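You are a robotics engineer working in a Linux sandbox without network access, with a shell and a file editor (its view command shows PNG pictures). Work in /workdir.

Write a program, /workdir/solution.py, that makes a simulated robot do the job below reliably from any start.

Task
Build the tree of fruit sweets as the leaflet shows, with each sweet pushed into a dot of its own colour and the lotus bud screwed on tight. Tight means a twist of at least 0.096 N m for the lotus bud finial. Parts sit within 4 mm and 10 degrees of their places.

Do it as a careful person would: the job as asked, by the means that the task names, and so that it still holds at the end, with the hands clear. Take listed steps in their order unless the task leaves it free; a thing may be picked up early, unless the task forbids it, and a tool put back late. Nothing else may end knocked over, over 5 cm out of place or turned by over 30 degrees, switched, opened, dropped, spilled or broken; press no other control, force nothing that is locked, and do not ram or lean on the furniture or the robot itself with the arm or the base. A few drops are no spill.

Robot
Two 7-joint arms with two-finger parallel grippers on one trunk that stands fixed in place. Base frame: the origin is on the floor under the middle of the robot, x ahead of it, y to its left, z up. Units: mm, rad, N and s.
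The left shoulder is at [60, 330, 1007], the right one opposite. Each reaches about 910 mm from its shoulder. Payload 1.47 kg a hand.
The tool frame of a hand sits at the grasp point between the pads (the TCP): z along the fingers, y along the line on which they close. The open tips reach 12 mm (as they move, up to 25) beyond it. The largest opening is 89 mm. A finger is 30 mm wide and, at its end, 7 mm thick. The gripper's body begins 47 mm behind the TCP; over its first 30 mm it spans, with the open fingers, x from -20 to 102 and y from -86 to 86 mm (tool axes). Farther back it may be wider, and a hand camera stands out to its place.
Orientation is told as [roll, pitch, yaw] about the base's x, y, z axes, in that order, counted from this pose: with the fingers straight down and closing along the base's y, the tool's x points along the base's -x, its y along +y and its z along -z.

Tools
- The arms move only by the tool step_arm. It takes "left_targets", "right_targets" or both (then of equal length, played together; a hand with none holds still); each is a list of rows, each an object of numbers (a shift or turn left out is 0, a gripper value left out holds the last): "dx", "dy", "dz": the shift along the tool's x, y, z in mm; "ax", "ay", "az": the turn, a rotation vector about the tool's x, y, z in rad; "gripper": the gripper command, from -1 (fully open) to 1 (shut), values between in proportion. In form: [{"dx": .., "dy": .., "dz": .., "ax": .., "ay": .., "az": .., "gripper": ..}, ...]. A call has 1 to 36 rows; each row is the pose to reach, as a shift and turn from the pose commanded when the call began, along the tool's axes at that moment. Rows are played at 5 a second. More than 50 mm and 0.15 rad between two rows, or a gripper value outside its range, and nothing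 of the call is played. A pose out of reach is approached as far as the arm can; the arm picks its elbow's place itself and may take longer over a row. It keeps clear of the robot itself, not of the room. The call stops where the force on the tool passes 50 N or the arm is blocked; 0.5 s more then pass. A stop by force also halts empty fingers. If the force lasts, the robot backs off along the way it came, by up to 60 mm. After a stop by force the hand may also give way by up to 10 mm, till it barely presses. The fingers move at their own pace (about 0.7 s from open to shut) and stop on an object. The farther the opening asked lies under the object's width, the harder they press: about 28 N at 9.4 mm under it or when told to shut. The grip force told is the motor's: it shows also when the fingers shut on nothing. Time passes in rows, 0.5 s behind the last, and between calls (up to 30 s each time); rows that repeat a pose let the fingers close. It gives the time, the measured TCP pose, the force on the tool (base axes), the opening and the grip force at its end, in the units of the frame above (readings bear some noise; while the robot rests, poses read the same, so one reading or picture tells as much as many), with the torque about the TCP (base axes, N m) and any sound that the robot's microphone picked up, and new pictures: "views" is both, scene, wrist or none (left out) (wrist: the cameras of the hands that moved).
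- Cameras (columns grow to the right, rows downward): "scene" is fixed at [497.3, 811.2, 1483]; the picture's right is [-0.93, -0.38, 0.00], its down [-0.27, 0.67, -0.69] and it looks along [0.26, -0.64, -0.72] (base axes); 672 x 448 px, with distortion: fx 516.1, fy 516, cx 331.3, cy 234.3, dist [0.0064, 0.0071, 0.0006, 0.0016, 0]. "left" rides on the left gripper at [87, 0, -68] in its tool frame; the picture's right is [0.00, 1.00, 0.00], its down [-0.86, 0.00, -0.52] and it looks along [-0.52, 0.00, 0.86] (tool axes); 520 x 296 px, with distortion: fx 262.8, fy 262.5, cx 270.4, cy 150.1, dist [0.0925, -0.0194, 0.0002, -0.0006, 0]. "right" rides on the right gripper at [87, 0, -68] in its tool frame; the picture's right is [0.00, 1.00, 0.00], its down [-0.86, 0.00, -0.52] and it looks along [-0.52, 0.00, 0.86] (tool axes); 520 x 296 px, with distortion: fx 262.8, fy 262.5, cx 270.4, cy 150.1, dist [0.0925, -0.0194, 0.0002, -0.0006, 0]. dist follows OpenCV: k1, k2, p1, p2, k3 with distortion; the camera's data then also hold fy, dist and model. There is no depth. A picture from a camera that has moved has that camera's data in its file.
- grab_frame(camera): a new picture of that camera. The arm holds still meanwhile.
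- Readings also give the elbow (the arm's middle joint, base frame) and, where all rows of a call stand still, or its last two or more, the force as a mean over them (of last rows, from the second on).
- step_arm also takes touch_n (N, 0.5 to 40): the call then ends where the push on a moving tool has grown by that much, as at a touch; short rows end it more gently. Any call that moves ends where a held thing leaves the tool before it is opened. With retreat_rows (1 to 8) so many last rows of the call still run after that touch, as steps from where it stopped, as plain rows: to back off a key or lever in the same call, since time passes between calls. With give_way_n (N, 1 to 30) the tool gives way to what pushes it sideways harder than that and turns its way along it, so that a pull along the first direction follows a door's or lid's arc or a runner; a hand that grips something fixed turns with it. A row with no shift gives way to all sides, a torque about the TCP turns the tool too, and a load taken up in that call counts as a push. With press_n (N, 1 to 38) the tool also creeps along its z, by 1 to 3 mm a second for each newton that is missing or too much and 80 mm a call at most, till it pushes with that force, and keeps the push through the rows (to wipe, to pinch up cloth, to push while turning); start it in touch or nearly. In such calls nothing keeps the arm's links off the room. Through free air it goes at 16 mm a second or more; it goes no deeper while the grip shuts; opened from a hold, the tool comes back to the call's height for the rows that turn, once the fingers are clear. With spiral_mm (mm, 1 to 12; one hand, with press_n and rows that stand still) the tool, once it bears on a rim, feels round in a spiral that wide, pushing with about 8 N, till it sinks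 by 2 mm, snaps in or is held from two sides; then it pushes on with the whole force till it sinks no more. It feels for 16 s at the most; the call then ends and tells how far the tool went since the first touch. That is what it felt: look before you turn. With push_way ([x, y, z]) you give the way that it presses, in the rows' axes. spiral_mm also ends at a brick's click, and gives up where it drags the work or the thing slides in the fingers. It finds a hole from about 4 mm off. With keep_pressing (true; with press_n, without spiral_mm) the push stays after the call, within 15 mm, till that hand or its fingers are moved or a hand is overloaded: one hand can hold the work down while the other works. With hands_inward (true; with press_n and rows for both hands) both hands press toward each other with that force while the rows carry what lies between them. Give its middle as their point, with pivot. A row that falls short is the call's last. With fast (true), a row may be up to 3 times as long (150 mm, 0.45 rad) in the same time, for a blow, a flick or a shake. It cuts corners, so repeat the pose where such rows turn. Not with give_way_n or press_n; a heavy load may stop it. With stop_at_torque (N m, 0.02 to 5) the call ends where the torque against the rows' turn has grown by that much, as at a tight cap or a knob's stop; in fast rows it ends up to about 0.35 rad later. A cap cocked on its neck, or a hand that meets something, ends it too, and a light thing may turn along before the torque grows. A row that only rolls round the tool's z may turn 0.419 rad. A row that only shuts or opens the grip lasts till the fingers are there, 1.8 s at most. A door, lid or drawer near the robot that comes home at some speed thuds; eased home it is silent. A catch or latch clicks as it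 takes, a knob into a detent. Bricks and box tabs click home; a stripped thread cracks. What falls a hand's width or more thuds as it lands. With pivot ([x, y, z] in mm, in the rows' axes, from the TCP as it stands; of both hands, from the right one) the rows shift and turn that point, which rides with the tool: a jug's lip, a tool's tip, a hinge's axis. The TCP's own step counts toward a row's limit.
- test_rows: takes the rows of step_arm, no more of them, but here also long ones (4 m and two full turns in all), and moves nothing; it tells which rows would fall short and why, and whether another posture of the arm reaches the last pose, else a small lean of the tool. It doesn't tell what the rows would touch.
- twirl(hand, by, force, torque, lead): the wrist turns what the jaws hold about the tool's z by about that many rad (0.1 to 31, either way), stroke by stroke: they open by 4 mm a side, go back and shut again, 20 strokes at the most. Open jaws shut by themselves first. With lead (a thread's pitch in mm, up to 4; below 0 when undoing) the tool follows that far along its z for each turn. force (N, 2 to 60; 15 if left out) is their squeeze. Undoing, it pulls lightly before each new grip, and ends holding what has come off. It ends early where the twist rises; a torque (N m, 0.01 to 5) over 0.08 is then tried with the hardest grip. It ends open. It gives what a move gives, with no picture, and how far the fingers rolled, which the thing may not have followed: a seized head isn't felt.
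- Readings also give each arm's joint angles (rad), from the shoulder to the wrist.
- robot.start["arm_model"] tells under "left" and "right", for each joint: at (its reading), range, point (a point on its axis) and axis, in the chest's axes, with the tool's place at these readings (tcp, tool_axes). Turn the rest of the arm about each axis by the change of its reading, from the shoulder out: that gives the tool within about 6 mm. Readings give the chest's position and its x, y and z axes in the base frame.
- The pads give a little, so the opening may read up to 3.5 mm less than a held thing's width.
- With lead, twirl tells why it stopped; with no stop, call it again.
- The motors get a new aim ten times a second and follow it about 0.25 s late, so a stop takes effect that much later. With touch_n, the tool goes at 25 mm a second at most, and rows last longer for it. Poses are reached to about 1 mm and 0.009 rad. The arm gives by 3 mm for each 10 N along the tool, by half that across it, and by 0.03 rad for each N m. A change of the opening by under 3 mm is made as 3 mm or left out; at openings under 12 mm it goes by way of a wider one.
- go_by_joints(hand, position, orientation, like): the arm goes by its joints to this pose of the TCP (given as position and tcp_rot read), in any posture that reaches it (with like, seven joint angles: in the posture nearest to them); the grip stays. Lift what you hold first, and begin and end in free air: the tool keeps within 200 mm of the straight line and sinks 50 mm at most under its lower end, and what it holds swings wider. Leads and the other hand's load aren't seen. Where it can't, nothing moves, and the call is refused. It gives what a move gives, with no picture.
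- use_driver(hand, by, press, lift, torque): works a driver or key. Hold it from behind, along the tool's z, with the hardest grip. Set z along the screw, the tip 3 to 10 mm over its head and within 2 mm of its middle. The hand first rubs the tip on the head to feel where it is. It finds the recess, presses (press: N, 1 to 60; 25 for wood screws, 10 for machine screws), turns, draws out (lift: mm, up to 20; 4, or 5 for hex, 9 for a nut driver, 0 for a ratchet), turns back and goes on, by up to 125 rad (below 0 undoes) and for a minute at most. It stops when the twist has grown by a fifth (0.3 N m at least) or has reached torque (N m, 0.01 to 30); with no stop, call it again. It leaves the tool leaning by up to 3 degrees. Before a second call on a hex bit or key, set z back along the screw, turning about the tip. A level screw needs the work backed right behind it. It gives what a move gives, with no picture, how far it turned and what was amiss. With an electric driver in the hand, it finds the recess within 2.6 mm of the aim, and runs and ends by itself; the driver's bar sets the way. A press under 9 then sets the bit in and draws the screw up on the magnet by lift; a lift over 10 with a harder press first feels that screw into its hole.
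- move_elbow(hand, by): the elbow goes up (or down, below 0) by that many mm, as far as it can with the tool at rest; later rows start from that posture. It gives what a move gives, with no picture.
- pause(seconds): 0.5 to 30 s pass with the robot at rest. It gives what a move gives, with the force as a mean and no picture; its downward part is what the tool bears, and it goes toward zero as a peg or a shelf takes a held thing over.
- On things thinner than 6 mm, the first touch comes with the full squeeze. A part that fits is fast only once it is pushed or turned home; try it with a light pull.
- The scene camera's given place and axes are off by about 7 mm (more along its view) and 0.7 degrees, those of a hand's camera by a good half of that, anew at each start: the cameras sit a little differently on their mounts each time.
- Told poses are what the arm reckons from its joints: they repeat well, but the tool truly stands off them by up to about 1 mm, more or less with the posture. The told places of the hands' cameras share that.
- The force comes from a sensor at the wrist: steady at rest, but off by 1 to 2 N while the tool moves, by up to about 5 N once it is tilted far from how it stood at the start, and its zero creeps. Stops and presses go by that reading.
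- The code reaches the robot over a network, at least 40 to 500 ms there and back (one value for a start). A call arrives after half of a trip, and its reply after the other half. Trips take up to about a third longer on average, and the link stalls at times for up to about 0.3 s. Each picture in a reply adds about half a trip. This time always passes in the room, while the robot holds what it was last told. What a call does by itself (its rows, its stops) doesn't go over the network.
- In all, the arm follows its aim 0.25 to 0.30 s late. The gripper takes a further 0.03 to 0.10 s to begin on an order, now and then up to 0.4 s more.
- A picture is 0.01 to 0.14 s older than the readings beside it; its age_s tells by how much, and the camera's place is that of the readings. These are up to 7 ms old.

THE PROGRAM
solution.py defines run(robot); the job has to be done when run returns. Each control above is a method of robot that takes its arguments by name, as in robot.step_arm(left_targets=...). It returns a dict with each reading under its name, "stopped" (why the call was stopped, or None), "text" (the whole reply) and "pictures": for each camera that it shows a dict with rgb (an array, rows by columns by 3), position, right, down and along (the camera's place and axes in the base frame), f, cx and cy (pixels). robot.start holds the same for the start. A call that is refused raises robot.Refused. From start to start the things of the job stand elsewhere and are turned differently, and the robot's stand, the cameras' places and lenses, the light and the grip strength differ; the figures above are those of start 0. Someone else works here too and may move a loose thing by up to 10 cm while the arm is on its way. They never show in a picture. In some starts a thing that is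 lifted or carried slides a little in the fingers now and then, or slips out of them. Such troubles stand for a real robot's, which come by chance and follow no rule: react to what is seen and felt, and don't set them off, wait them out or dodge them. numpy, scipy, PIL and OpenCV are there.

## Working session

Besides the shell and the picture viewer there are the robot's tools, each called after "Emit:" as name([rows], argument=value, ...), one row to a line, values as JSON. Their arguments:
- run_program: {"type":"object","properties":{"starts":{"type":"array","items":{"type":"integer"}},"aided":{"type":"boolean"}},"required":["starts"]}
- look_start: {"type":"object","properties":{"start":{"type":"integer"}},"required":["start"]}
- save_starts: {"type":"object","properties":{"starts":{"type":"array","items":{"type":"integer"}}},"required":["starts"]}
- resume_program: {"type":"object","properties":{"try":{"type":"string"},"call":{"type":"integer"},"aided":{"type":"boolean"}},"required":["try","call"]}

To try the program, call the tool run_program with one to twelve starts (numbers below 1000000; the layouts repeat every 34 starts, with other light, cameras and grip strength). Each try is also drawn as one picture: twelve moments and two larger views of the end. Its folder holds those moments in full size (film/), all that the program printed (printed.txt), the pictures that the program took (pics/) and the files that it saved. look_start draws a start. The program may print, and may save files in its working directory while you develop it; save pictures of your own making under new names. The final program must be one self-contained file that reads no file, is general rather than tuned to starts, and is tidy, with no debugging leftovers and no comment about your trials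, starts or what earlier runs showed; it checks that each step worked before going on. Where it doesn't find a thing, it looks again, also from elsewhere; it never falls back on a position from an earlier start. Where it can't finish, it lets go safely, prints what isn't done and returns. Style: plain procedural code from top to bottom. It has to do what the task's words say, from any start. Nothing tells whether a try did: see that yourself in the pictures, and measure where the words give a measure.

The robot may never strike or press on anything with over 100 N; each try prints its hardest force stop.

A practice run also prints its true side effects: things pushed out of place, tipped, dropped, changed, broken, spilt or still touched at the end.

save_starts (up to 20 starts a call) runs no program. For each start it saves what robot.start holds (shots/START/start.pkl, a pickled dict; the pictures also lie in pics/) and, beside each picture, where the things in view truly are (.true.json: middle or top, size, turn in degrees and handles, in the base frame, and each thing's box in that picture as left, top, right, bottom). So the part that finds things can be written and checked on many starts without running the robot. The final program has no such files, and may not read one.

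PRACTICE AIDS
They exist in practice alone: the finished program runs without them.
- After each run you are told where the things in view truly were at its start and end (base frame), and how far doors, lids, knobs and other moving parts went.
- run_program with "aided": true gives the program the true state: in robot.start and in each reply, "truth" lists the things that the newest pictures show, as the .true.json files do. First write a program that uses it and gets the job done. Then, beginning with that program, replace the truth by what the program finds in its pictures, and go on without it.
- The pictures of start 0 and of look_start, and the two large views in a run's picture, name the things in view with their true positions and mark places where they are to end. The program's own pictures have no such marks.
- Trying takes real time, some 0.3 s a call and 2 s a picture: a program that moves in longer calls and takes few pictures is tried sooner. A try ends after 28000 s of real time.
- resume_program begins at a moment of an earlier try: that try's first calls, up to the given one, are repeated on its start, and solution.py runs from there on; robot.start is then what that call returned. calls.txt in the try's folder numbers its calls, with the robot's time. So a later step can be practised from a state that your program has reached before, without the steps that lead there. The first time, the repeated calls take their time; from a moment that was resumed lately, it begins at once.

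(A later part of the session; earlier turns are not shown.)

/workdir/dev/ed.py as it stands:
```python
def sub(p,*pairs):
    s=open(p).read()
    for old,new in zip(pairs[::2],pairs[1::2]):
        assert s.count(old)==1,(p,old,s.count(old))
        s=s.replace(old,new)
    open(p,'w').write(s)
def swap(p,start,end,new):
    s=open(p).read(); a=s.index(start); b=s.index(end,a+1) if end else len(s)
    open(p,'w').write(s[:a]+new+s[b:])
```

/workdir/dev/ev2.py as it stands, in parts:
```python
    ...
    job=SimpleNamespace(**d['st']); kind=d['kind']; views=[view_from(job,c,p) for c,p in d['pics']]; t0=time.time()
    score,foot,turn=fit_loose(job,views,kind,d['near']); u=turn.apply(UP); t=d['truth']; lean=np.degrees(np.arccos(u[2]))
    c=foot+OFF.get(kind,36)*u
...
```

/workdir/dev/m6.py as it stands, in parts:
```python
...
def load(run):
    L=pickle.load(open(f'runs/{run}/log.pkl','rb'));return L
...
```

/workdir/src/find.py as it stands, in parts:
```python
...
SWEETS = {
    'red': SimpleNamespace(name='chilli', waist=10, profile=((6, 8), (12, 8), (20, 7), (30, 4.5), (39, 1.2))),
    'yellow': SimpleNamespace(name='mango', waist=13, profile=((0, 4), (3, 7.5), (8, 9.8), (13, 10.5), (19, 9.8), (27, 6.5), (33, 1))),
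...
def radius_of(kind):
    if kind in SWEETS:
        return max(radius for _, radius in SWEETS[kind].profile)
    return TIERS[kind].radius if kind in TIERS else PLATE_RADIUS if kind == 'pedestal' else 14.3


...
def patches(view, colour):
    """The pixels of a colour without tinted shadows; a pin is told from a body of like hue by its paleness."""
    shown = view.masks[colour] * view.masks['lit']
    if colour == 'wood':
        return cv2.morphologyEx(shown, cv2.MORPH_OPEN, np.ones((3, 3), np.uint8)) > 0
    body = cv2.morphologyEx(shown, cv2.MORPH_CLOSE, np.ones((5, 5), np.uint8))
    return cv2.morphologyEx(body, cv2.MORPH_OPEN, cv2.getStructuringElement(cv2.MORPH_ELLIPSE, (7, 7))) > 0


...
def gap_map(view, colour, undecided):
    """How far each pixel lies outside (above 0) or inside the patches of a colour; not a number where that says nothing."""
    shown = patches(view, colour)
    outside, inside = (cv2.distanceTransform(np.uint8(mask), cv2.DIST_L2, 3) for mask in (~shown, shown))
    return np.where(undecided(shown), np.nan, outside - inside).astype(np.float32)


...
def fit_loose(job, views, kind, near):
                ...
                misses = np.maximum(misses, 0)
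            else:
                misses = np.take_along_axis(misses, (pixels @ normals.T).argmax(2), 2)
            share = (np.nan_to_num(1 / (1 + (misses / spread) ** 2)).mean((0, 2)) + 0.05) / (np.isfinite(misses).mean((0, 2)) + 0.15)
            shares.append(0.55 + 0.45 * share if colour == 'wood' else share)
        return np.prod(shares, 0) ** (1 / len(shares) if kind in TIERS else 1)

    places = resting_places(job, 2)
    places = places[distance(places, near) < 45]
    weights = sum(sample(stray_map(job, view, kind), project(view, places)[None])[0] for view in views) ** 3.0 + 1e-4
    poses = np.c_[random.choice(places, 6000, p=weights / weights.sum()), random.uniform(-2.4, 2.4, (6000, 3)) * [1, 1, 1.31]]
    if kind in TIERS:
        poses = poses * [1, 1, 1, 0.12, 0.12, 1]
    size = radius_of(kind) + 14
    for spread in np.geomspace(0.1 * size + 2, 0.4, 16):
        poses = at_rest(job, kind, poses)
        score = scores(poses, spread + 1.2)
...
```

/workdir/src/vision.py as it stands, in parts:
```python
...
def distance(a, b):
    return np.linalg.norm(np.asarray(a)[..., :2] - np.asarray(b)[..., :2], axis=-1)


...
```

View /tmp/a.png

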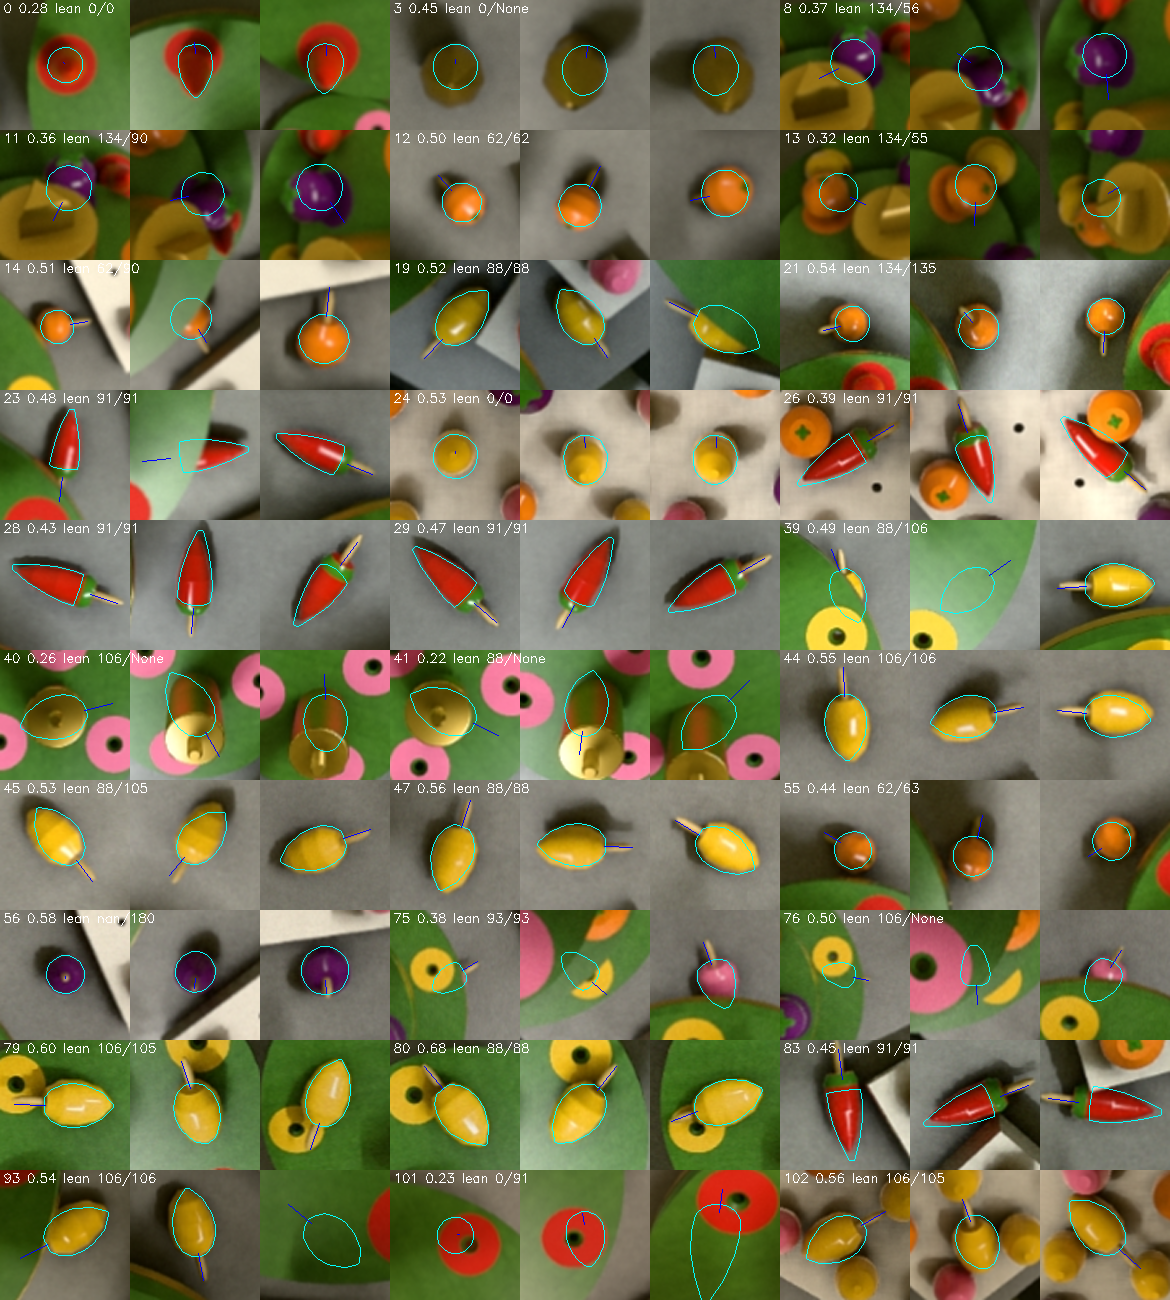

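```bash
cd /workdir; python - <<'E'
import sys; sys.path.insert(0,'dev')
from ed import *
F='src/find.py'
sub(F,"profile=((6, 8), (12, 8), (20, 7), (30, 4.5), (39, 1.2))","profile=((8, 8.1), (13, 8), (21, 7), (31, 4.5), (39, 1.5))",
"np.nan, outside - inside)","np.nan, outside - inside + 0.8)")
sub('dev/ev2.py','np.arccos(u[2])','np.arccos(np.clip(u[2],-1,1))')
E
(python dev/ev2.py large medium small bud > /tmp/o1.txt; cp /tmp/a.png /tmp/b.png) & sleep 1; python dev/ev2.py 0 2 3 4 5 6 7 9 10 12 14 19 20 21 23 24 26 27 28 30 33 39 40 42 44 45 46 47 49 51 55 56 57 68 75 76 79 81 83 87 91 93 94 96 98 103 > /tmp/o2.txt; wait; cat /tmp/o1.txt /tmp/o2.txt
```

```text
15 large tier 0.45 lean 22 true 0 err [-56.8 -64.8 -18.7]  0.8s
16 large tier 0.45 lean 25 true 0 err [-56.6 -64.6 -17.2]  0.7s
17 large tier 0.49 lean 37 true 0 err [-87.3 -23.4 -35.5]  0.8s
18 large tier 0.85 lean 0 true 0 err [ 0.7  1.  -1.9]  0.7s
22 small tier 0.67 lean 15 true 0 err [6.8 2.2 4.4]  0.5s
43 medium tier 0.65 lean 1 true 0 err [-0.5  1.6 -2.6]  0.7s
77 bud 0.60 lean 0 None [603.8 307.2 744. ] 1.3s
78 large tier 0.58 lean 18 true 17 err [-64.7 -58.3  -1.9]  0.7s
92 medium tier 0.88 lean 0 true 0 err [ 0.6  0.8 -0.9]  0.8s
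99 medium tier 0.83 lean 1 true 0 err [ 0.1 -0.9 -1.2]  0.7s
100 large tier 0.46 lean 8 true 0 err [-55.3 -52.1   8.4]  0.8s
105 small tier 0.72 lean 3 true 0 err [-0.6 -1.1 -0.9]  0.5s
0 red 0.26 lean 0 true 0 err [-0.2  2.9  0.5]  1.5s
2 red 0.28 lean 0 true 0 err [1.1 2.1 0.5]  1.3s
3 yellow 0.47 lean 0 None [584.9 471.  729.5] 1.7s
4 purple 0.32 lean 180 None [581.2 152.  862.5] 1.4s
5 purple 0.31 lean 62 None [579.3 147.4 856.1] 1.7s
6 purple 0.27 lean 0 None [621.7 229.3 852.5] 1.5s
7 purple 0.23 lean 0 None [623.2 230.4 852.5] 1.6s
9 purple 0.14 lean 62 None [550.9 245.8 729.1] 1.6s
10 purple 0.21 lean 0 None [624.3 231.7 852.5] 1.3s
12 orange 0.62 lean 62 true 62 err [ 1.1 -0.5 -0.5]  1.8s
14 orange 0.59 lean 62 true 90 err [ 1.  -0.8 -3.5]  1.9s
19 yellow 0.64 lean 88 true 88 err [0.5 0.6 0.2]  1.6s
20 purple 0.17 lean 134 true 0 err [ 4.6  3.7 11. ]  1.5s
21 orange 0.67 lean 134 true 135 err [ 0.1 -0.8 -0.9]  1.8s
23 red 0.52 lean 91 true 91 err [ 1.6 -0.6 -0.1]  1.3s
24 yellow 0.50 lean 0 true 0 err [0.9 0.3 0.5]  1.7s
26 red 0.37 lean 91 true 91 err [-1.3  1.  -1.1]  1.3s
27 red 0.28 lean 0 true 0 err [ 1.1 -2.3 -0.5]  1.1s
28 red 0.45 lean 91 true 91 err [ 2.   0.4 -0.1]  1.4s
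30 red 0.53 lean 91 true 91 err [ 0.7 -0.3 -0.1]  1.2s
33 red 0.61 lean 91 true 91 err [ 0.   0.9 -0.1]  1.5s
39 yellow 0.47 lean 106 true 106 err [ 1.  -0.2 -0.1]  1.6s
40 yellow 0.26 lean 0 None [600.6 326.3 744.5] 1.8s
42 yellow 0.22 lean 88 None [714.4 322.5 730.2] 1.9s
44 yellow 0.67 lean 106 true 106 err [-0.8  2.  -0.1]  2.0s
45 yellow 0.63 lean 106 true 105 err [-1.   0.9 -0.1]  1.5s
46 yellow 0.69 lean 106 true 105 err [-0.6  0.8 -0.1]  1.8s
47 yellow 0.63 lean 88 true 88 err [-0.   0.8 -0.8]  2.0s
49 red 0.33 lean 0 true 0 err [-1.1 -0.6  0.5]  1.4s
51 red 0.47 lean 91 true 91 err [-0.2  0.2 -0.1]  1.5s
55 orange 0.53 lean 62 true 63 err [ 0.2  0.9 -0.5]  1.8s
56 purple 0.57 lean 180 true 180 err [-0.7  0.5 -3.5]  1.8s
57 purple 0.68 lean 180 None [ 625.6 -280.   735.5] 1.6s
68 orange 0.46 lean 0 None [705.5 125.7 724.5] 2.0s
75 pink 0.43 lean 93 true 93 err [-0.8  2.2 -0.3]  1.8s
76 pink 0.52 lean 106 None [576.7  89.1 731.2] 1.5s
79 yellow 0.69 lean 106 true 105 err [-0.2  1.2 -1.1]  2.0s
81 yellow 0.63 lean 88 true 88 err [0.6 0.9 0.2]  1.5s
83 red 0.47 lean 91 true 91 err [-2.2  0.9 -0.1]  1.3s
87 red 0.43 lean 91 true 91 err [ 0.2  0.7 -1.1]  1.3s
91 red 0.22 lean 0 true 0 err [0.4 2.1 0.5]  1.1s
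93 yellow 0.64 lean 106 true 106 err [-0.5 -0.6 -0.1]  2.1s
94 yellow 0.31 lean 0 None [ 566.8 -199.4  751.5] 1.9s
96 red 0.43 lean 91 true 91 err [-0.2  1.4 -0.1]  1.5s
98 yellow 0.59 lean 0 true 0 err [-0.7  0.6  0.5]  1.6s
103 red 0.39 lean 91 true 91 err [ 2.2 -0.9 -1.1]  1.4s
```

```bash
cd /workdir; python - <<'E'
import sys; sys.path.insert(0,'dev')
from ed import *
F='src/find.py'
sub(F,"places[distance(places, near) < 45]","places[distance(places, near) < 25 + 1.6 * radius_of(kind)]",
"""    return cv2.morphologyEx(body, cv2.MORPH_OPEN, cv2.getStructuringElement(cv2.MORPH_ELLIPSE, (7, 7))) > 0""",
"""    width = 7 if colour in ('yellow', 'orange') else 3
    return cv2.morphologyEx(body, cv2.MORPH_OPEN, cv2.getStructuringElement(cv2.MORPH_ELLIPSE, (width, width))) > 0""")
E
(python dev/ev2.py large medium small bud > /tmp/o1.txt; cp /tmp/a.png /tmp/b.png) & sleep 3; python dev/ev2.py 0 2 4 5 6 8 11 20 23 26 27 28 29 30 33 49 51 56 75 76 83 84 87 88 91 96 101 103 104 > /tmp/o2.txt; wait; cat /tmp/o1.txt /tmp/o2.txt
```

```text
15 large tier 0.89 lean 0 true 0 err [-0.7  0.7 -1.6]  0.7s
16 large tier 0.89 lean 0 true 0 err [-0.6  0.8 -1.8]  0.7s
17 large tier 0.88 lean 0 true 0 err [ 0.1  1.  -1.7]  0.7s
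18 large tier 0.85 lean 0 true 0 err [ 0.7  1.  -1.8]  0.7s
22 small tier 0.68 lean 3 true 0 err [-0.3  0.1 -1.2]  0.5s
43 medium tier 0.65 lean 1 true 0 err [-0.6  1.7 -2.6]  0.7s
77 bud 0.60 lean 0 None [603.8 307.2 744. ] 1.3s
78 large tier 0.89 lean 17 true 17 err [-0.2  1.  -1.2]  0.6s
92 medium tier 0.88 lean 1 true 0 err [ 0.5  0.8 -1.2]  0.7s
99 medium tier 0.83 lean 0 true 0 err [ 0.1 -0.7 -1. ]  0.8s
100 large tier 0.86 lean 0 true 0 err [ 2.7  0.5 -1.7]  0.8s
105 small tier 0.74 lean 1 true 0 err [-0.1 -0.6  0.1]  0.5s
0 red 0.27 lean 0 true 0 err [0.1 2.6 0.5]  1.4s
2 red 0.29 lean 0 true 0 err [1.  1.9 0.5]  1.1s
4 purple 0.32 lean 180 None [581.2 151.9 862.5] 1.5s
5 purple 0.31 lean 62 None [579.3 147.4 856.1] 1.4s
6 purple 0.27 lean 0 None [621.7 229.3 852.5] 1.3s
8 purple 0.39 lean 90 true 56 err [ -0.8   8.3 -15.9]  1.5s
11 purple 0.37 lean 90 true 90 err [-19.7 -26.4  66.1]  1.3s
20 purple 0.28 lean 134 true 0 err [ 3.5  3.5 11. ]  1.4s
23 red 0.58 lean 91 true 91 err [ 1.  -0.  -0.1]  1.3s
26 red 0.45 lean 91 true 91 err [-0.3  0.1 -1.1]  1.2s
27 red 0.28 lean 0 true 0 err [ 1.1 -2.1 -0.5]  1.4s
28 red 0.55 lean 91 true 91 err [ 1.7 -0.1 -0.1]  1.3s
29 red 0.60 lean 91 true 91 err [ 2.1 -0.1 -0.1]  1.2s
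30 red 0.59 lean 91 true 91 err [ 0.9 -0.4 -0.1]  1.4s
33 red 0.67 lean 91 true 91 err [ 0.2  0.9 -0.1]  1.4s
49 red 0.32 lean 0 true 0 err [-1.2 -0.5  0.5]  1.2s
51 red 0.53 lean 91 true 91 err [-0.2  0.2 -0.1]  1.4s
56 purple 0.59 lean 180 true 180 err [-0.8  0.7 -3.5]  1.5s
75 pink 0.42 lean 93 true 93 err [-0.7  0.9 -0.3]  1.3s
76 pink 0.52 lean 106 None [574.9  87.8 731.2] 1.6s
83 red 0.53 lean 91 true 91 err [-1.4  0.8 -0.1]  1.5s
84 red 0.59 lean 91 true 91 err [ 0.6  0.1 -0.1]  1.4s
87 red 0.48 lean 91 true 91 err [ 1.2  0.  -1.1]  1.5s
88 red 0.59 lean 91 true 91 err [ 1.1  0.4 -0.1]  1.4s
91 red 0.23 lean 0 true 0 err [0.5 2.  0.5]  1.2s
96 red 0.43 lean 91 true 91 err [-0.   1.3 -0.1]  1.4s
101 red 0.16 lean 0 true 91 err [27.3  6.6 71.5]  1.2s
103 red 0.47 lean 91 true 91 err [ 1.9 -0.4 -1.1]  1.4s
104 red 0.46 lean 91 true 91 err [ 0.5  1.2 -1.1]  1.3s
```

```bash
cd /workdir; python - <<'E'
import pickle,sys,glob,re
import numpy as np
np.set_printoptions(suppress=True,precision=2,linewidth=200)
L=pickle.load(open('runs/015_start3/log.pkl','rb'))
for j in L[0][2]['arm_model']['left']['joints'] if 'joints' in L[0][2]['arm_model']['left'] else L[0][2]['arm_model']['left'].items(): print(j)
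for k in (137,138,139,140):
    r=L[k][2]; print(r['left_joint angles'],r['left_elbow'],[l for l in r['text'].split('\n') if 'reach' in l])
E
grep -h "out of reach" runs/015_*/dev.txt | cut -c1-230 | head -40; grep -h "= plan " runs/015_*/dev.txt | cut -c1-150 | awk '{$5="";$6="";print}' | head -70
```

```text
('at', [1.81811, -0.53494, -1.309, 2.0258, -0.53529, 1.3083, -2.4398])
('range', [[-3.05433, 3.05433], [-2.02458, 2.05949], [-3.05433, 3.05433], [-0.05236, 3.15905], [-3.05433, 3.05433], [-1.65806, 3.10669], [-3.05433, 3.05433]])
('point', [[60.0, 330.0, 0.0], [60.0, 330.0, 0.0], [96.6, 474.8, 252.1], [142.9, 451.1, 259.0], [434.2, 256.5, 234.5], [434.2, 256.5, 234.5], [492.2, 207.4, 137.5]])
('axis', [[0.0, 0.0, -1.0], [0.9696, -0.2449, 0.0], [-0.1248, -0.4943, -0.8603], [0.4545, 0.7423, -0.4924], [-0.7374, 0.6236, 0.2595], [0.6458, 0.7635, 0.0002], [-0.0001, -0.0002, 1.0]])
('slides', [False, False, False, False, False, False, False])
('tcp', [492.2, 207.4, -12.3])
('tool_axes', [[-1.0, 0.0002, -0.0001], [0.0002, 1.0, 0.0002], [0.0001, 0.0002, -1.0]])
[-0.517, 0.991, 0.574, 1.271, -0.562, 1.038, 1.063] [308.0, 438.2, 1131.0] []
[-0.548, 0.206, 0.646, 2.485, -2.988, 0.651, 2.929] [163.0, 355.9, 1285.0] []
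[-0.845, 0.269, 0.932, 2.546, -3.056, 0.757, 2.875] [163.1, 382.9, 1280.8] ['left hand out of reach, approached as far as the arm can: row 1 (row 1: joint 5 at its end (1 is at the shoulder); short by 5.0 mm and 0.035 rad)']
[-1.117, 0.436, 1.166, 2.56, -3.06, 0.794, 2.683] [166.0, 436.9, 1263.9] ['left hand out of reach, approached as far as the arm can: row 1 (row 1: joint 5 at its end (1 is at the shoulder); short by 11.0 mm and 0.087 rad)']
  #139 272.5 l 7 [570.9 269.4 848.8] [  0.3  67.9 175. ] F [0.0, 0.5, 0.2] T -0.08 w 19.6 23.1   left hand out of reach, approached as far as the arm can: row 1 (row 1: joint 5 at its end (1 is at the shoulder); short by 5.0 mm an
  #140 273.4 l 8 [569.8 267.9 848.3] [  0.7  68.8 174.5] F [0.1, 0.8, 0.0] T -0.09 w 19.6 23.3   left hand out of reach, approached as far as the arm can: row 1 (row 1: joint 5 at its end (1 is at the shoulder); short by 11.0 mm a
  #325 581.0 r 21 [769.7 -12.7 828.5] [  -0.2   27.3 -157.8] F [0.1, 0.7, -1.0] T -0.03 w 39.5 28.0   right hand out of reach, approached as far as the arm can: row 8 (row 8: the arm would meet the other arm; short by 20.0 mm and 
= plan cost inf   False
= plan cost inf   False
= plan cost inf   False
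= plan cost inf   False
= plan cost inf   False
= plan cost inf   False
= plan cost inf   False
= plan cost inf   False
= plan cost 14.2   left pick -43 tilt 6 put -41 tilt 6 bite 4.8 hold [-2.5 0. 20.2] open 68 to None [712. 416. 718.]
= plan cost 10.7   left pick -1 tilt -0 put -4 tilt -0 bite 6.0 hold [ 0. 0. 19.] open 60 to None [712. 416. 718.]
= plan cost 8.8   left pick 25 tilt -0 put -10 tilt -0 bite 6.0 hold [ 0. 0. 19.] open 41 to None [712. 416. 718.]
= plan cost 8.7   left pick 20 tilt -0 put -10 tilt -0 bite 6.0 hold [ 0. 0. 19.] open 41 to None [712. 416. 718.]
= plan cost 0.7   left pick 19 tilt 0 put -4 tilt 82 bite 6.0 hold [-5. 0. 19.] open 27 to ('large tier', 5) [586. 127.8 787. ]
= plan cost 6.7   right pick 20 tilt -0 put 7 tilt -0 bite 6.0 hold [ 0. 0. 19.] open 28 to None [ 712. -248. 718.]
= plan cost 8.8   right pick 35 tilt -0 put -10 tilt -0 bite 6.0 hold [ 0. 0. 19.] open 41 to None [ 712. -248. 718.]
= plan cost 11.6   right pick -15 tilt 23 put 18 tilt 23 bite 3.6 hold [-8. 0. 21.4] open 61 to None [ 712. -256. 718.]
= plan cost 1.5   right pick 19 tilt -6 put 69 tilt 80 bite 4.0 hold [-5. 0. 21.] open 27 to ('large tier', 1) [726.5 133.5 787. ]
= plan cost 1.5   right pick 6 tilt -6 put 69 tilt 80 bite 4.0 hold [-5. 0. 21.] open 27 to ('large tier', 1) [726.5 133.8 787. ]
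= plan cost 2.4   right pick 6 tilt -6 put 78 tilt 84 bite 4.0 hold [-5. 0. 21.] open 27 to ('large tier', 1) [726.3 133.8 787. ]
= plan cost 9.6   left pick -26 tilt -17 put 24 tilt -17 bite 6.6 hold [ 7.5 0. 18.4] open 34 to None [632. 400. 717.5]
= plan cost 0.1   left pick 17 tilt -0 put -13 tilt 36 bite 8.5 hold [-3.5 0. 16.5] open 32.0 to ('large tier', 0) [658.7 90. 787. ]
= plan cost 0.0   left pick -8 tilt -0 put -30 tilt 31 bite 8.5 hold [-2.5 0. 16.5] open 32.0 to ('large tier', 0) [640.9 -7. 787. ]
= plan cost inf   False
= plan cost 7.0   left pick -15 tilt -0 put -135 tilt -0 bite 8.5 hold [ 0. 0. 16.5] open 33 to None [744. 320. 717.5]
= plan cost 6.2   left pick 38 tilt -0 put -1 tilt -0 bite 8.5 hold [ 0. 0. 16.5] open 33 to None [720. 320. 717.5]
= plan cost 2.6   left pick 3 tilt -6 put -22 tilt 92 bite 6.8 hold [-2. 0. 18.1] open 32.0 to ('large tier', 2) [536.7 217.7 787. ]
= plan cost 7.1   left pick -39 tilt 6 put -135 tilt 6 bite 7.3 hold [-2.5 0. 17.7] open 33 to None [744. 320. 717.5]
= plan cost 0.2   left pick 39 tilt -0 put -16 tilt 57 bite 8.4 hold [-4. 0. 16.6] open 32.0 to ('large tier', 4) [595.5 88.1 787. ]
= plan cost 9.8   right pick 84 tilt 17 put 22 tilt 17 bite 4.0 hold [-7.5 0. 21. ] open 40 to None [ 712. -272. 718.]
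= plan cost 0.7   right pick 19 tilt 0 put 45 tilt 84 bite 6.0 hold [-5. 0. 19.] open 27 to ('large tier', 3) [528.7 134.8 787. ]
= plan cost inf   False
= plan cost 7.1   right pick -96 tilt -17 put 5 tilt -17 bite 8.5 hold [ 7.5 0. 16.4] open 37 to None [ 624. -280. 720.8]
= plan cost 8.5   right pick 24 tilt -0 put -100 tilt -0 bite 10.3 hold [ 0. 0. 14.6] open 37 to None [ 624. -280. 720.8]
= plan cost 8.4   right pick 85 tilt -0 put 22 tilt -0 bite 10.3 hold [ 0. 0. 14.6] open 36 to None [ 624. -280. 720.8]
= plan cost 8.5   right pick 105 tilt -0 put 22 tilt -0 bite 10.3 hold [ 0. 0. 14.6] open 37 to None [ 624. -280. 720.8]
= plan cost 8.5   right pick -8 tilt -0 put -100 tilt -0 bite 10.3 hold [ 0. 0. 14.6] open 37 to None [ 624. -280. 720.8]
= plan cost 8.5   right pick -83 tilt -0 put -12 tilt -0 bite 10.3 hold [ 0. 0. 14.6] open 37 to None [ 624. -280. 720.8]
= plan cost 8.5   right pick -88 tilt -0 put -12 tilt -0 bite 10.3 hold [ 0. 0. 14.6] open 37 to None [ 624. -280. 720.8]
= plan cost 8.1   right pick 2 tilt -0 put 22 tilt -0 bite 10.3 hold [ 0. 0. 14.6] open 37 to None [ 624. -280. 720.8]
= plan cost 8.5   right pick -6 tilt -0 put 111 tilt -0 bite 10.3 hold [ 0. 0. 14.6] open 37 to None [ 624. -280. 720.8]
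= plan cost 8.1   right pick -2 tilt -0 put -12 tilt -0 bite 10.3 hold [ 0. 0. 14.6] open 36 to None [ 624. -280. 720.8]
= plan cost 8.5   right pick -93 tilt -0 put -12 tilt -0 bite 10.3 hold [ 0. 0. 14.6] open 37 to None [ 624. -280. 720.8]
= plan cost 8.5   right pick -96 tilt -0 put -12 tilt -0 bite 10.3 hold [ 0. 0. 14.6] open 37 to None [ 624. -280. 720.8]
= plan cost 8.1   right pick -3 tilt -0 put -12 tilt -0 bite 10.3 hold [ 0. 0. 14.6] open 37 to None [ 624. -280. 720.8]
= plan cost 8.1   right pick 10 tilt -0 put 22 tilt -0 bite 10.3 hold [ 0. 0. 14.6] open 36 to None [ 624. -280. 720.8]
= plan cost 8.5   right pick 15 tilt -0 put 111 tilt -0 bite 10.3 hold [ 0. 0. 14.6] open 37 to None [ 624. -280. 720.8]
= plan cost 8.3   right pick 62 tilt -0 put 22 tilt -0 bite 10.3 hold [ 0. 0. 14.6] open 37 to None [ 624. -280. 720.8]
= plan cost 8.2   right pick 44 tilt -0 put 22 tilt -0 bite 10.3 hold [ 0. 0. 14.6] open 37 to None [ 624. -280. 720.8]
= plan cost 8.6   right pick -18 tilt -0 put 111 tilt -0 bite 10.3 hold [ 0. 0. 14.6] open 37 to None [ 624. -280. 720.8]
= plan cost inf   False
= plan cost 0.2   left pick 17 tilt -0 put -15 tilt 25 bite 8.5 hold [-1. 0. 16.5] open 32.0 to ('large tier', 0) [676.2 159.6 787. ]
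= plan cost 6.7   left pick 14 tilt -0 put -126 tilt -0 bite 8.5 hold [ 0. 0. 16.5] open 33 to None [712. 424. 717.5]
= plan cost 0.2   left pick 54 tilt 0 put -21 tilt 86 bite 8.5 hold [-2.5 0. 16.5] open 32.0 to ('large tier', 2) [548.8 222.4 787. ]
= plan cost 0.2   left pick -5 tilt 0 put -21 tilt 88 bite 8.5 hold [-2.5 0. 16.5] open 32.0 to ('large tier', 2) [548.9 222.5 787. ]
= plan cost 13.7   right pick 68 tilt 11 put -42 tilt 11 bite 4.1 hold [-5. 0. 20.9] open 69 to None [ 712. -264. 718.]
= plan cost 8.7   right pick 22 tilt -0 put 23 tilt -0 bite 6.0 hold [ 0. 0. 19.] open 41 to None [ 712. -264. 718.]
= plan cost 8.7   right pick -6 tilt -0 put 23 tilt -0 bite 6.0 hold [ 0. 0. 19.] open 41 to None [ 712. -264. 718.]
= plan cost 0.7   right pick 22 tilt 0 put 38 tilt 85 bite 6.0 hold [-5. 0. 19.] open 27 to ('large tier', 3) [511.8 146.5 787. ]
= plan cost 11.1   right pick -59 tilt -17 put 22 tilt -17 bite 4.0 hold [ 7.5 0. 21. ] open 40 to None [ 632. -280. 718.]
= plan cost 8.7   right pick -7 tilt -0 put 22 tilt -0 bite 6.0 hold [ 0. 0. 19.] open 41 to None [ 632. -280. 718.]
= plan cost 10.8   right pick -35 tilt -0 put -6 tilt -0 bite 6.0 hold [ 0. 0. 19.] open 62 to None [ 632. -280. 718.]
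= plan cost 1.6   right pick -7 tilt -6 put 104 tilt 82 bite 4.0 hold [-5. 0. 21.] open 27 to ('large tier', 5) [639.5 85.8 787. ]
= plan cost inf   False
= plan cost inf   False
= plan cost inf   False
= plan cost inf   False
= plan cost 0.4   right pick 14 tilt -0 put -15 tilt -21 bite 8.5 hold [ 0. 0. 16.5] open 32.0 to ('large tier', 4) [549. 37.5 787. ]
= plan cost inf   False
= plan cost inf   False
= plan cost 8.8   right pick 118 tilt 6 put 7 tilt 6 bite 4.8 hold [-2.5 0. 20.2] open 28 to None [ 712. -248. 718.]
```

```bash
cd /workdir; f=$(grep -l "meet the other arm" runs/015_*/dev.txt); echo $f; grep -n -B22 -A12 "meet the other arm" $f | cut -c1-170; for r in runs/015_*; do echo $r $(grep -h "^Not\|^Done\|Error" $r/dev.txt | cut -c1-90); done
```

```text
runs/015_start4/dev.txt
420-  #308 549.8 r 4 [560.1  41.6 881.5] [ -0.2 -21.2 165.8] F [0.9, 0.8, 0.8] T 0.07 w 31.8 0.1  
421-  #309 look right [mango sweet [557.0, 43.0, 798.0] yaw -105.0 tilt 88 foot 784.0] [mango sweet [609.0, 7.0, 732.0] yaw 79.0 tilt 106 foot 711.0] [chilli sweet [637.0
422-  #310 554.2 r 17 [ 457.7 -530.  1048.3] [  0.    0.  165.5] F [0.8, 0.5, 0.6] T 0.02 w 31.8 0.1  
423-  #311 555.2 r 0 [ 460.5 -530.3 1046.6] [  0.1   0.  153.5] F [0.7, 0.5, 0.8] T 0.01 w 31.8 0.1  
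424-  #312 558.3 l 12 [529.4  47.5 987.9] [ -0.1  25.7 148.8] F [-0.3, -0.3, 0.4] T 0.01 w 88.5 0.1  
425-  #313 look left [mango sweet [557.0, 43.0, 798.0] yaw -105.0 tilt 88 foot 784.0] [mango sweet [609.0, 7.0, 732.0] yaw 79.0 tilt 106 foot 711.0] [chilli sweet [637.0,
426-  #314 561.4 l 12 [584.1  70.8 983.1] [  -0.1    6.  -136.5] F [0.4, 0.2, -0.1] T 0.0 w 88.5 0.0  
427-  #315 look left [mango sweet [557.0, 43.0, 798.0] yaw -105.0 tilt 88 foot 784.0] [chilli sweet [637.0, 13.0, 728.0] yaw 4.0 tilt 91 foot 717.0]
428-  #316 566.3 l 21 [534.7 -10.8 984. ] [-0.2  5.8 74.3] F [0.4, 0.1, 0.2] T -0.01 w 88.5 0.0  
429-  #317 look left [mango sweet [557.0, 43.0, 798.0] yaw -105.0 tilt 88 foot 784.0] [mango sweet [609.0, 7.0, 732.0] yaw 79.0 tilt 106 foot 711.0] [chilli sweet [637.0,
430-  = planted True yellow
431-  #318 567.2 r 0 [ 460.5 -530.3 1046.9] [  0.1   0.  153.5] F [0.5, 0.7, 0.8] T 0.02 w 31.8 0.1  
432-  = recovered yellow
433-> stack_tier medium tier real 1365
434-  #319 571.5 r 18 [808.2 -46.4 840.7] [  -0.3   27.7 -159.5] F [0.2, 0.6, 0.6] T -0.02 w 61.9 0.1  
435-  #320 look right [mango sweet [557.0, 43.0, 798.0] yaw -105.0 tilt 88 foot 784.0] [mango sweet [609.0, 7.0, 732.0] yaw 79.0 tilt 106 foot 711.0] [chilli sweet [637.0
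436-> measured_in medium tier real 1372
437-  = True [803.3 -47.3 720. ] -7.5 err [-0.7  0.7] -0.5 foot 720.0
438-  #321 572.8 r 3 [806.9 -45.9 817.5] [   0.3   27.7 -159.2] F [0.2, 0.8, 1.0] T -0.05 w 61.9 0.1  
439-  #322 575.6 r 11 [807.5 -45.9 769.3] [   0.2   27.6 -159.2] F [0.1, 1.0, 0.7] T -0.05 w 61.9 0.0 touch 
440-  #323 577.3 r 1 [807.7 -45.6 769.8] [   0.1   27.3 -159.3] F [0.4, 1.0, 0.6] T -0.04 w 39.5 27.9  
441-  #324 578.7 r 4 [807.3 -45.4 789.3] [   0.1   27.3 -159.3] F [0.5, 0.9, -0.8] T -0.04 w 39.5 27.1  
442:  #325 581.0 r 21 [769.7 -12.7 828.5] [  -0.2   27.3 -157.8] F [0.1, 0.7, -1.0] T -0.03 w 39.5 28.0   right hand out of reach, approached as far as the arm can: row 8
443-  #326 582.1 r 3 [770.  -13.1 828.8] [  -0.2   27.3 -157.8] F [0.2, 0.9, -0.8] T -0.04 w 39.5 27.4  
444-INJECT medium tier 18 [770.0, -13.1, 828.8]
445-  #327 583.1 r 1 [770.7 -13.1 828.8] [  -0.2   27.3 -157.8] F [0.4, 0.8, 1.0] T -0.02 w 61.9 0.0  
446-  #328 584.7 r 4 [770.3 -13.1 898.9] [  -0.2   27.3 -157.8] F [0.2, 1.0, 0.9] T -0.05 w 61.9 0.1  
447-> recover real 1404
448-> find_fallen medium tier real 1404
449-  #329 585.8 r 2 [751.5 -21.4 920.6] [   0.    25.9 -155.9] F [0.4, 0.9, 0.7] T -0.03 w 88.9 0.0  
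450-  #330 look right [mango sweet [557.0, 43.0, 798.0] yaw -105.0 tilt 88 foot 784.0] [mango sweet [609.0, 7.0, 732.0] yaw 79.0 tilt 106 foot 711.0] [chilli sweet [637.0
451-  #331 586.9 r 2 [779.6 -12.3 934.4] [   0.    25.9 -156.4] F [0.3, 0.7, 0.4] T -0.02 w 88.9 0.1  
452-  #332 look right [mango sweet [557.0, 43.0, 798.0] yaw -105.0 tilt 88 foot 784.0] [mango sweet [609.0, 7.0, 732.0] yaw 79.0 tilt 106 foot 711.0] [chilli sweet [637.0
453-  #333 590.0 r 12 [714.  -86.1 928.8] [  0.    5.9 129.4] F [0.3, 0.8, 0.8] T 0.0 w 88.9 0.2  
454-  #334 look right [mango sweet [557.0, 43.0, 798.0] yaw -105.0 tilt 88 foot 784.0] [mango sweet [609.0, 7.0, 732.0] yaw 79.0 tilt 106 foot 711.0] [chilli sweet [637.0
runs/015_start0 Not done: the medium tier is nowhere to be seen. Missing from the tree: small tier, the ti
runs/015_start1 Not done: no hand can get at the fallen large tier. Missing from the tree: large tier, med
runs/015_start10 Not done: no hand can get at the fallen small tier. Missing from the tree: small tier, the
runs/015_start14 Not done: the sweets do not go into the medium tier. Missing from the tree: small tier, th
runs/015_start18 Not done: no hand can get at the fallen medium tier. Missing from the tree: medium tier, s
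runs/015_start2 Not done: no hand can get at the fallen bud. Missing from the tree: the tightened bud and
runs/015_start22 ValueError: attempt to get argmin of an empty sequence
runs/015_start3 Not done: no hand can get at the fallen medium tier. Missing from the tree: medium tier, s
runs/015_start4 Not done: no hand can get at the fallen medium tier. Missing from the tree: medium tier, s
runs/015_start5 ValueError: attempt to get argmin of an empty sequence
runs/015_start7 Not done: the sweets do not go into the large tier. Missing from the tree: medium tier, sm
runs/015_start9 Not done: no hand can get at the fallen small tier. Missing from the tree: large tier, med
```

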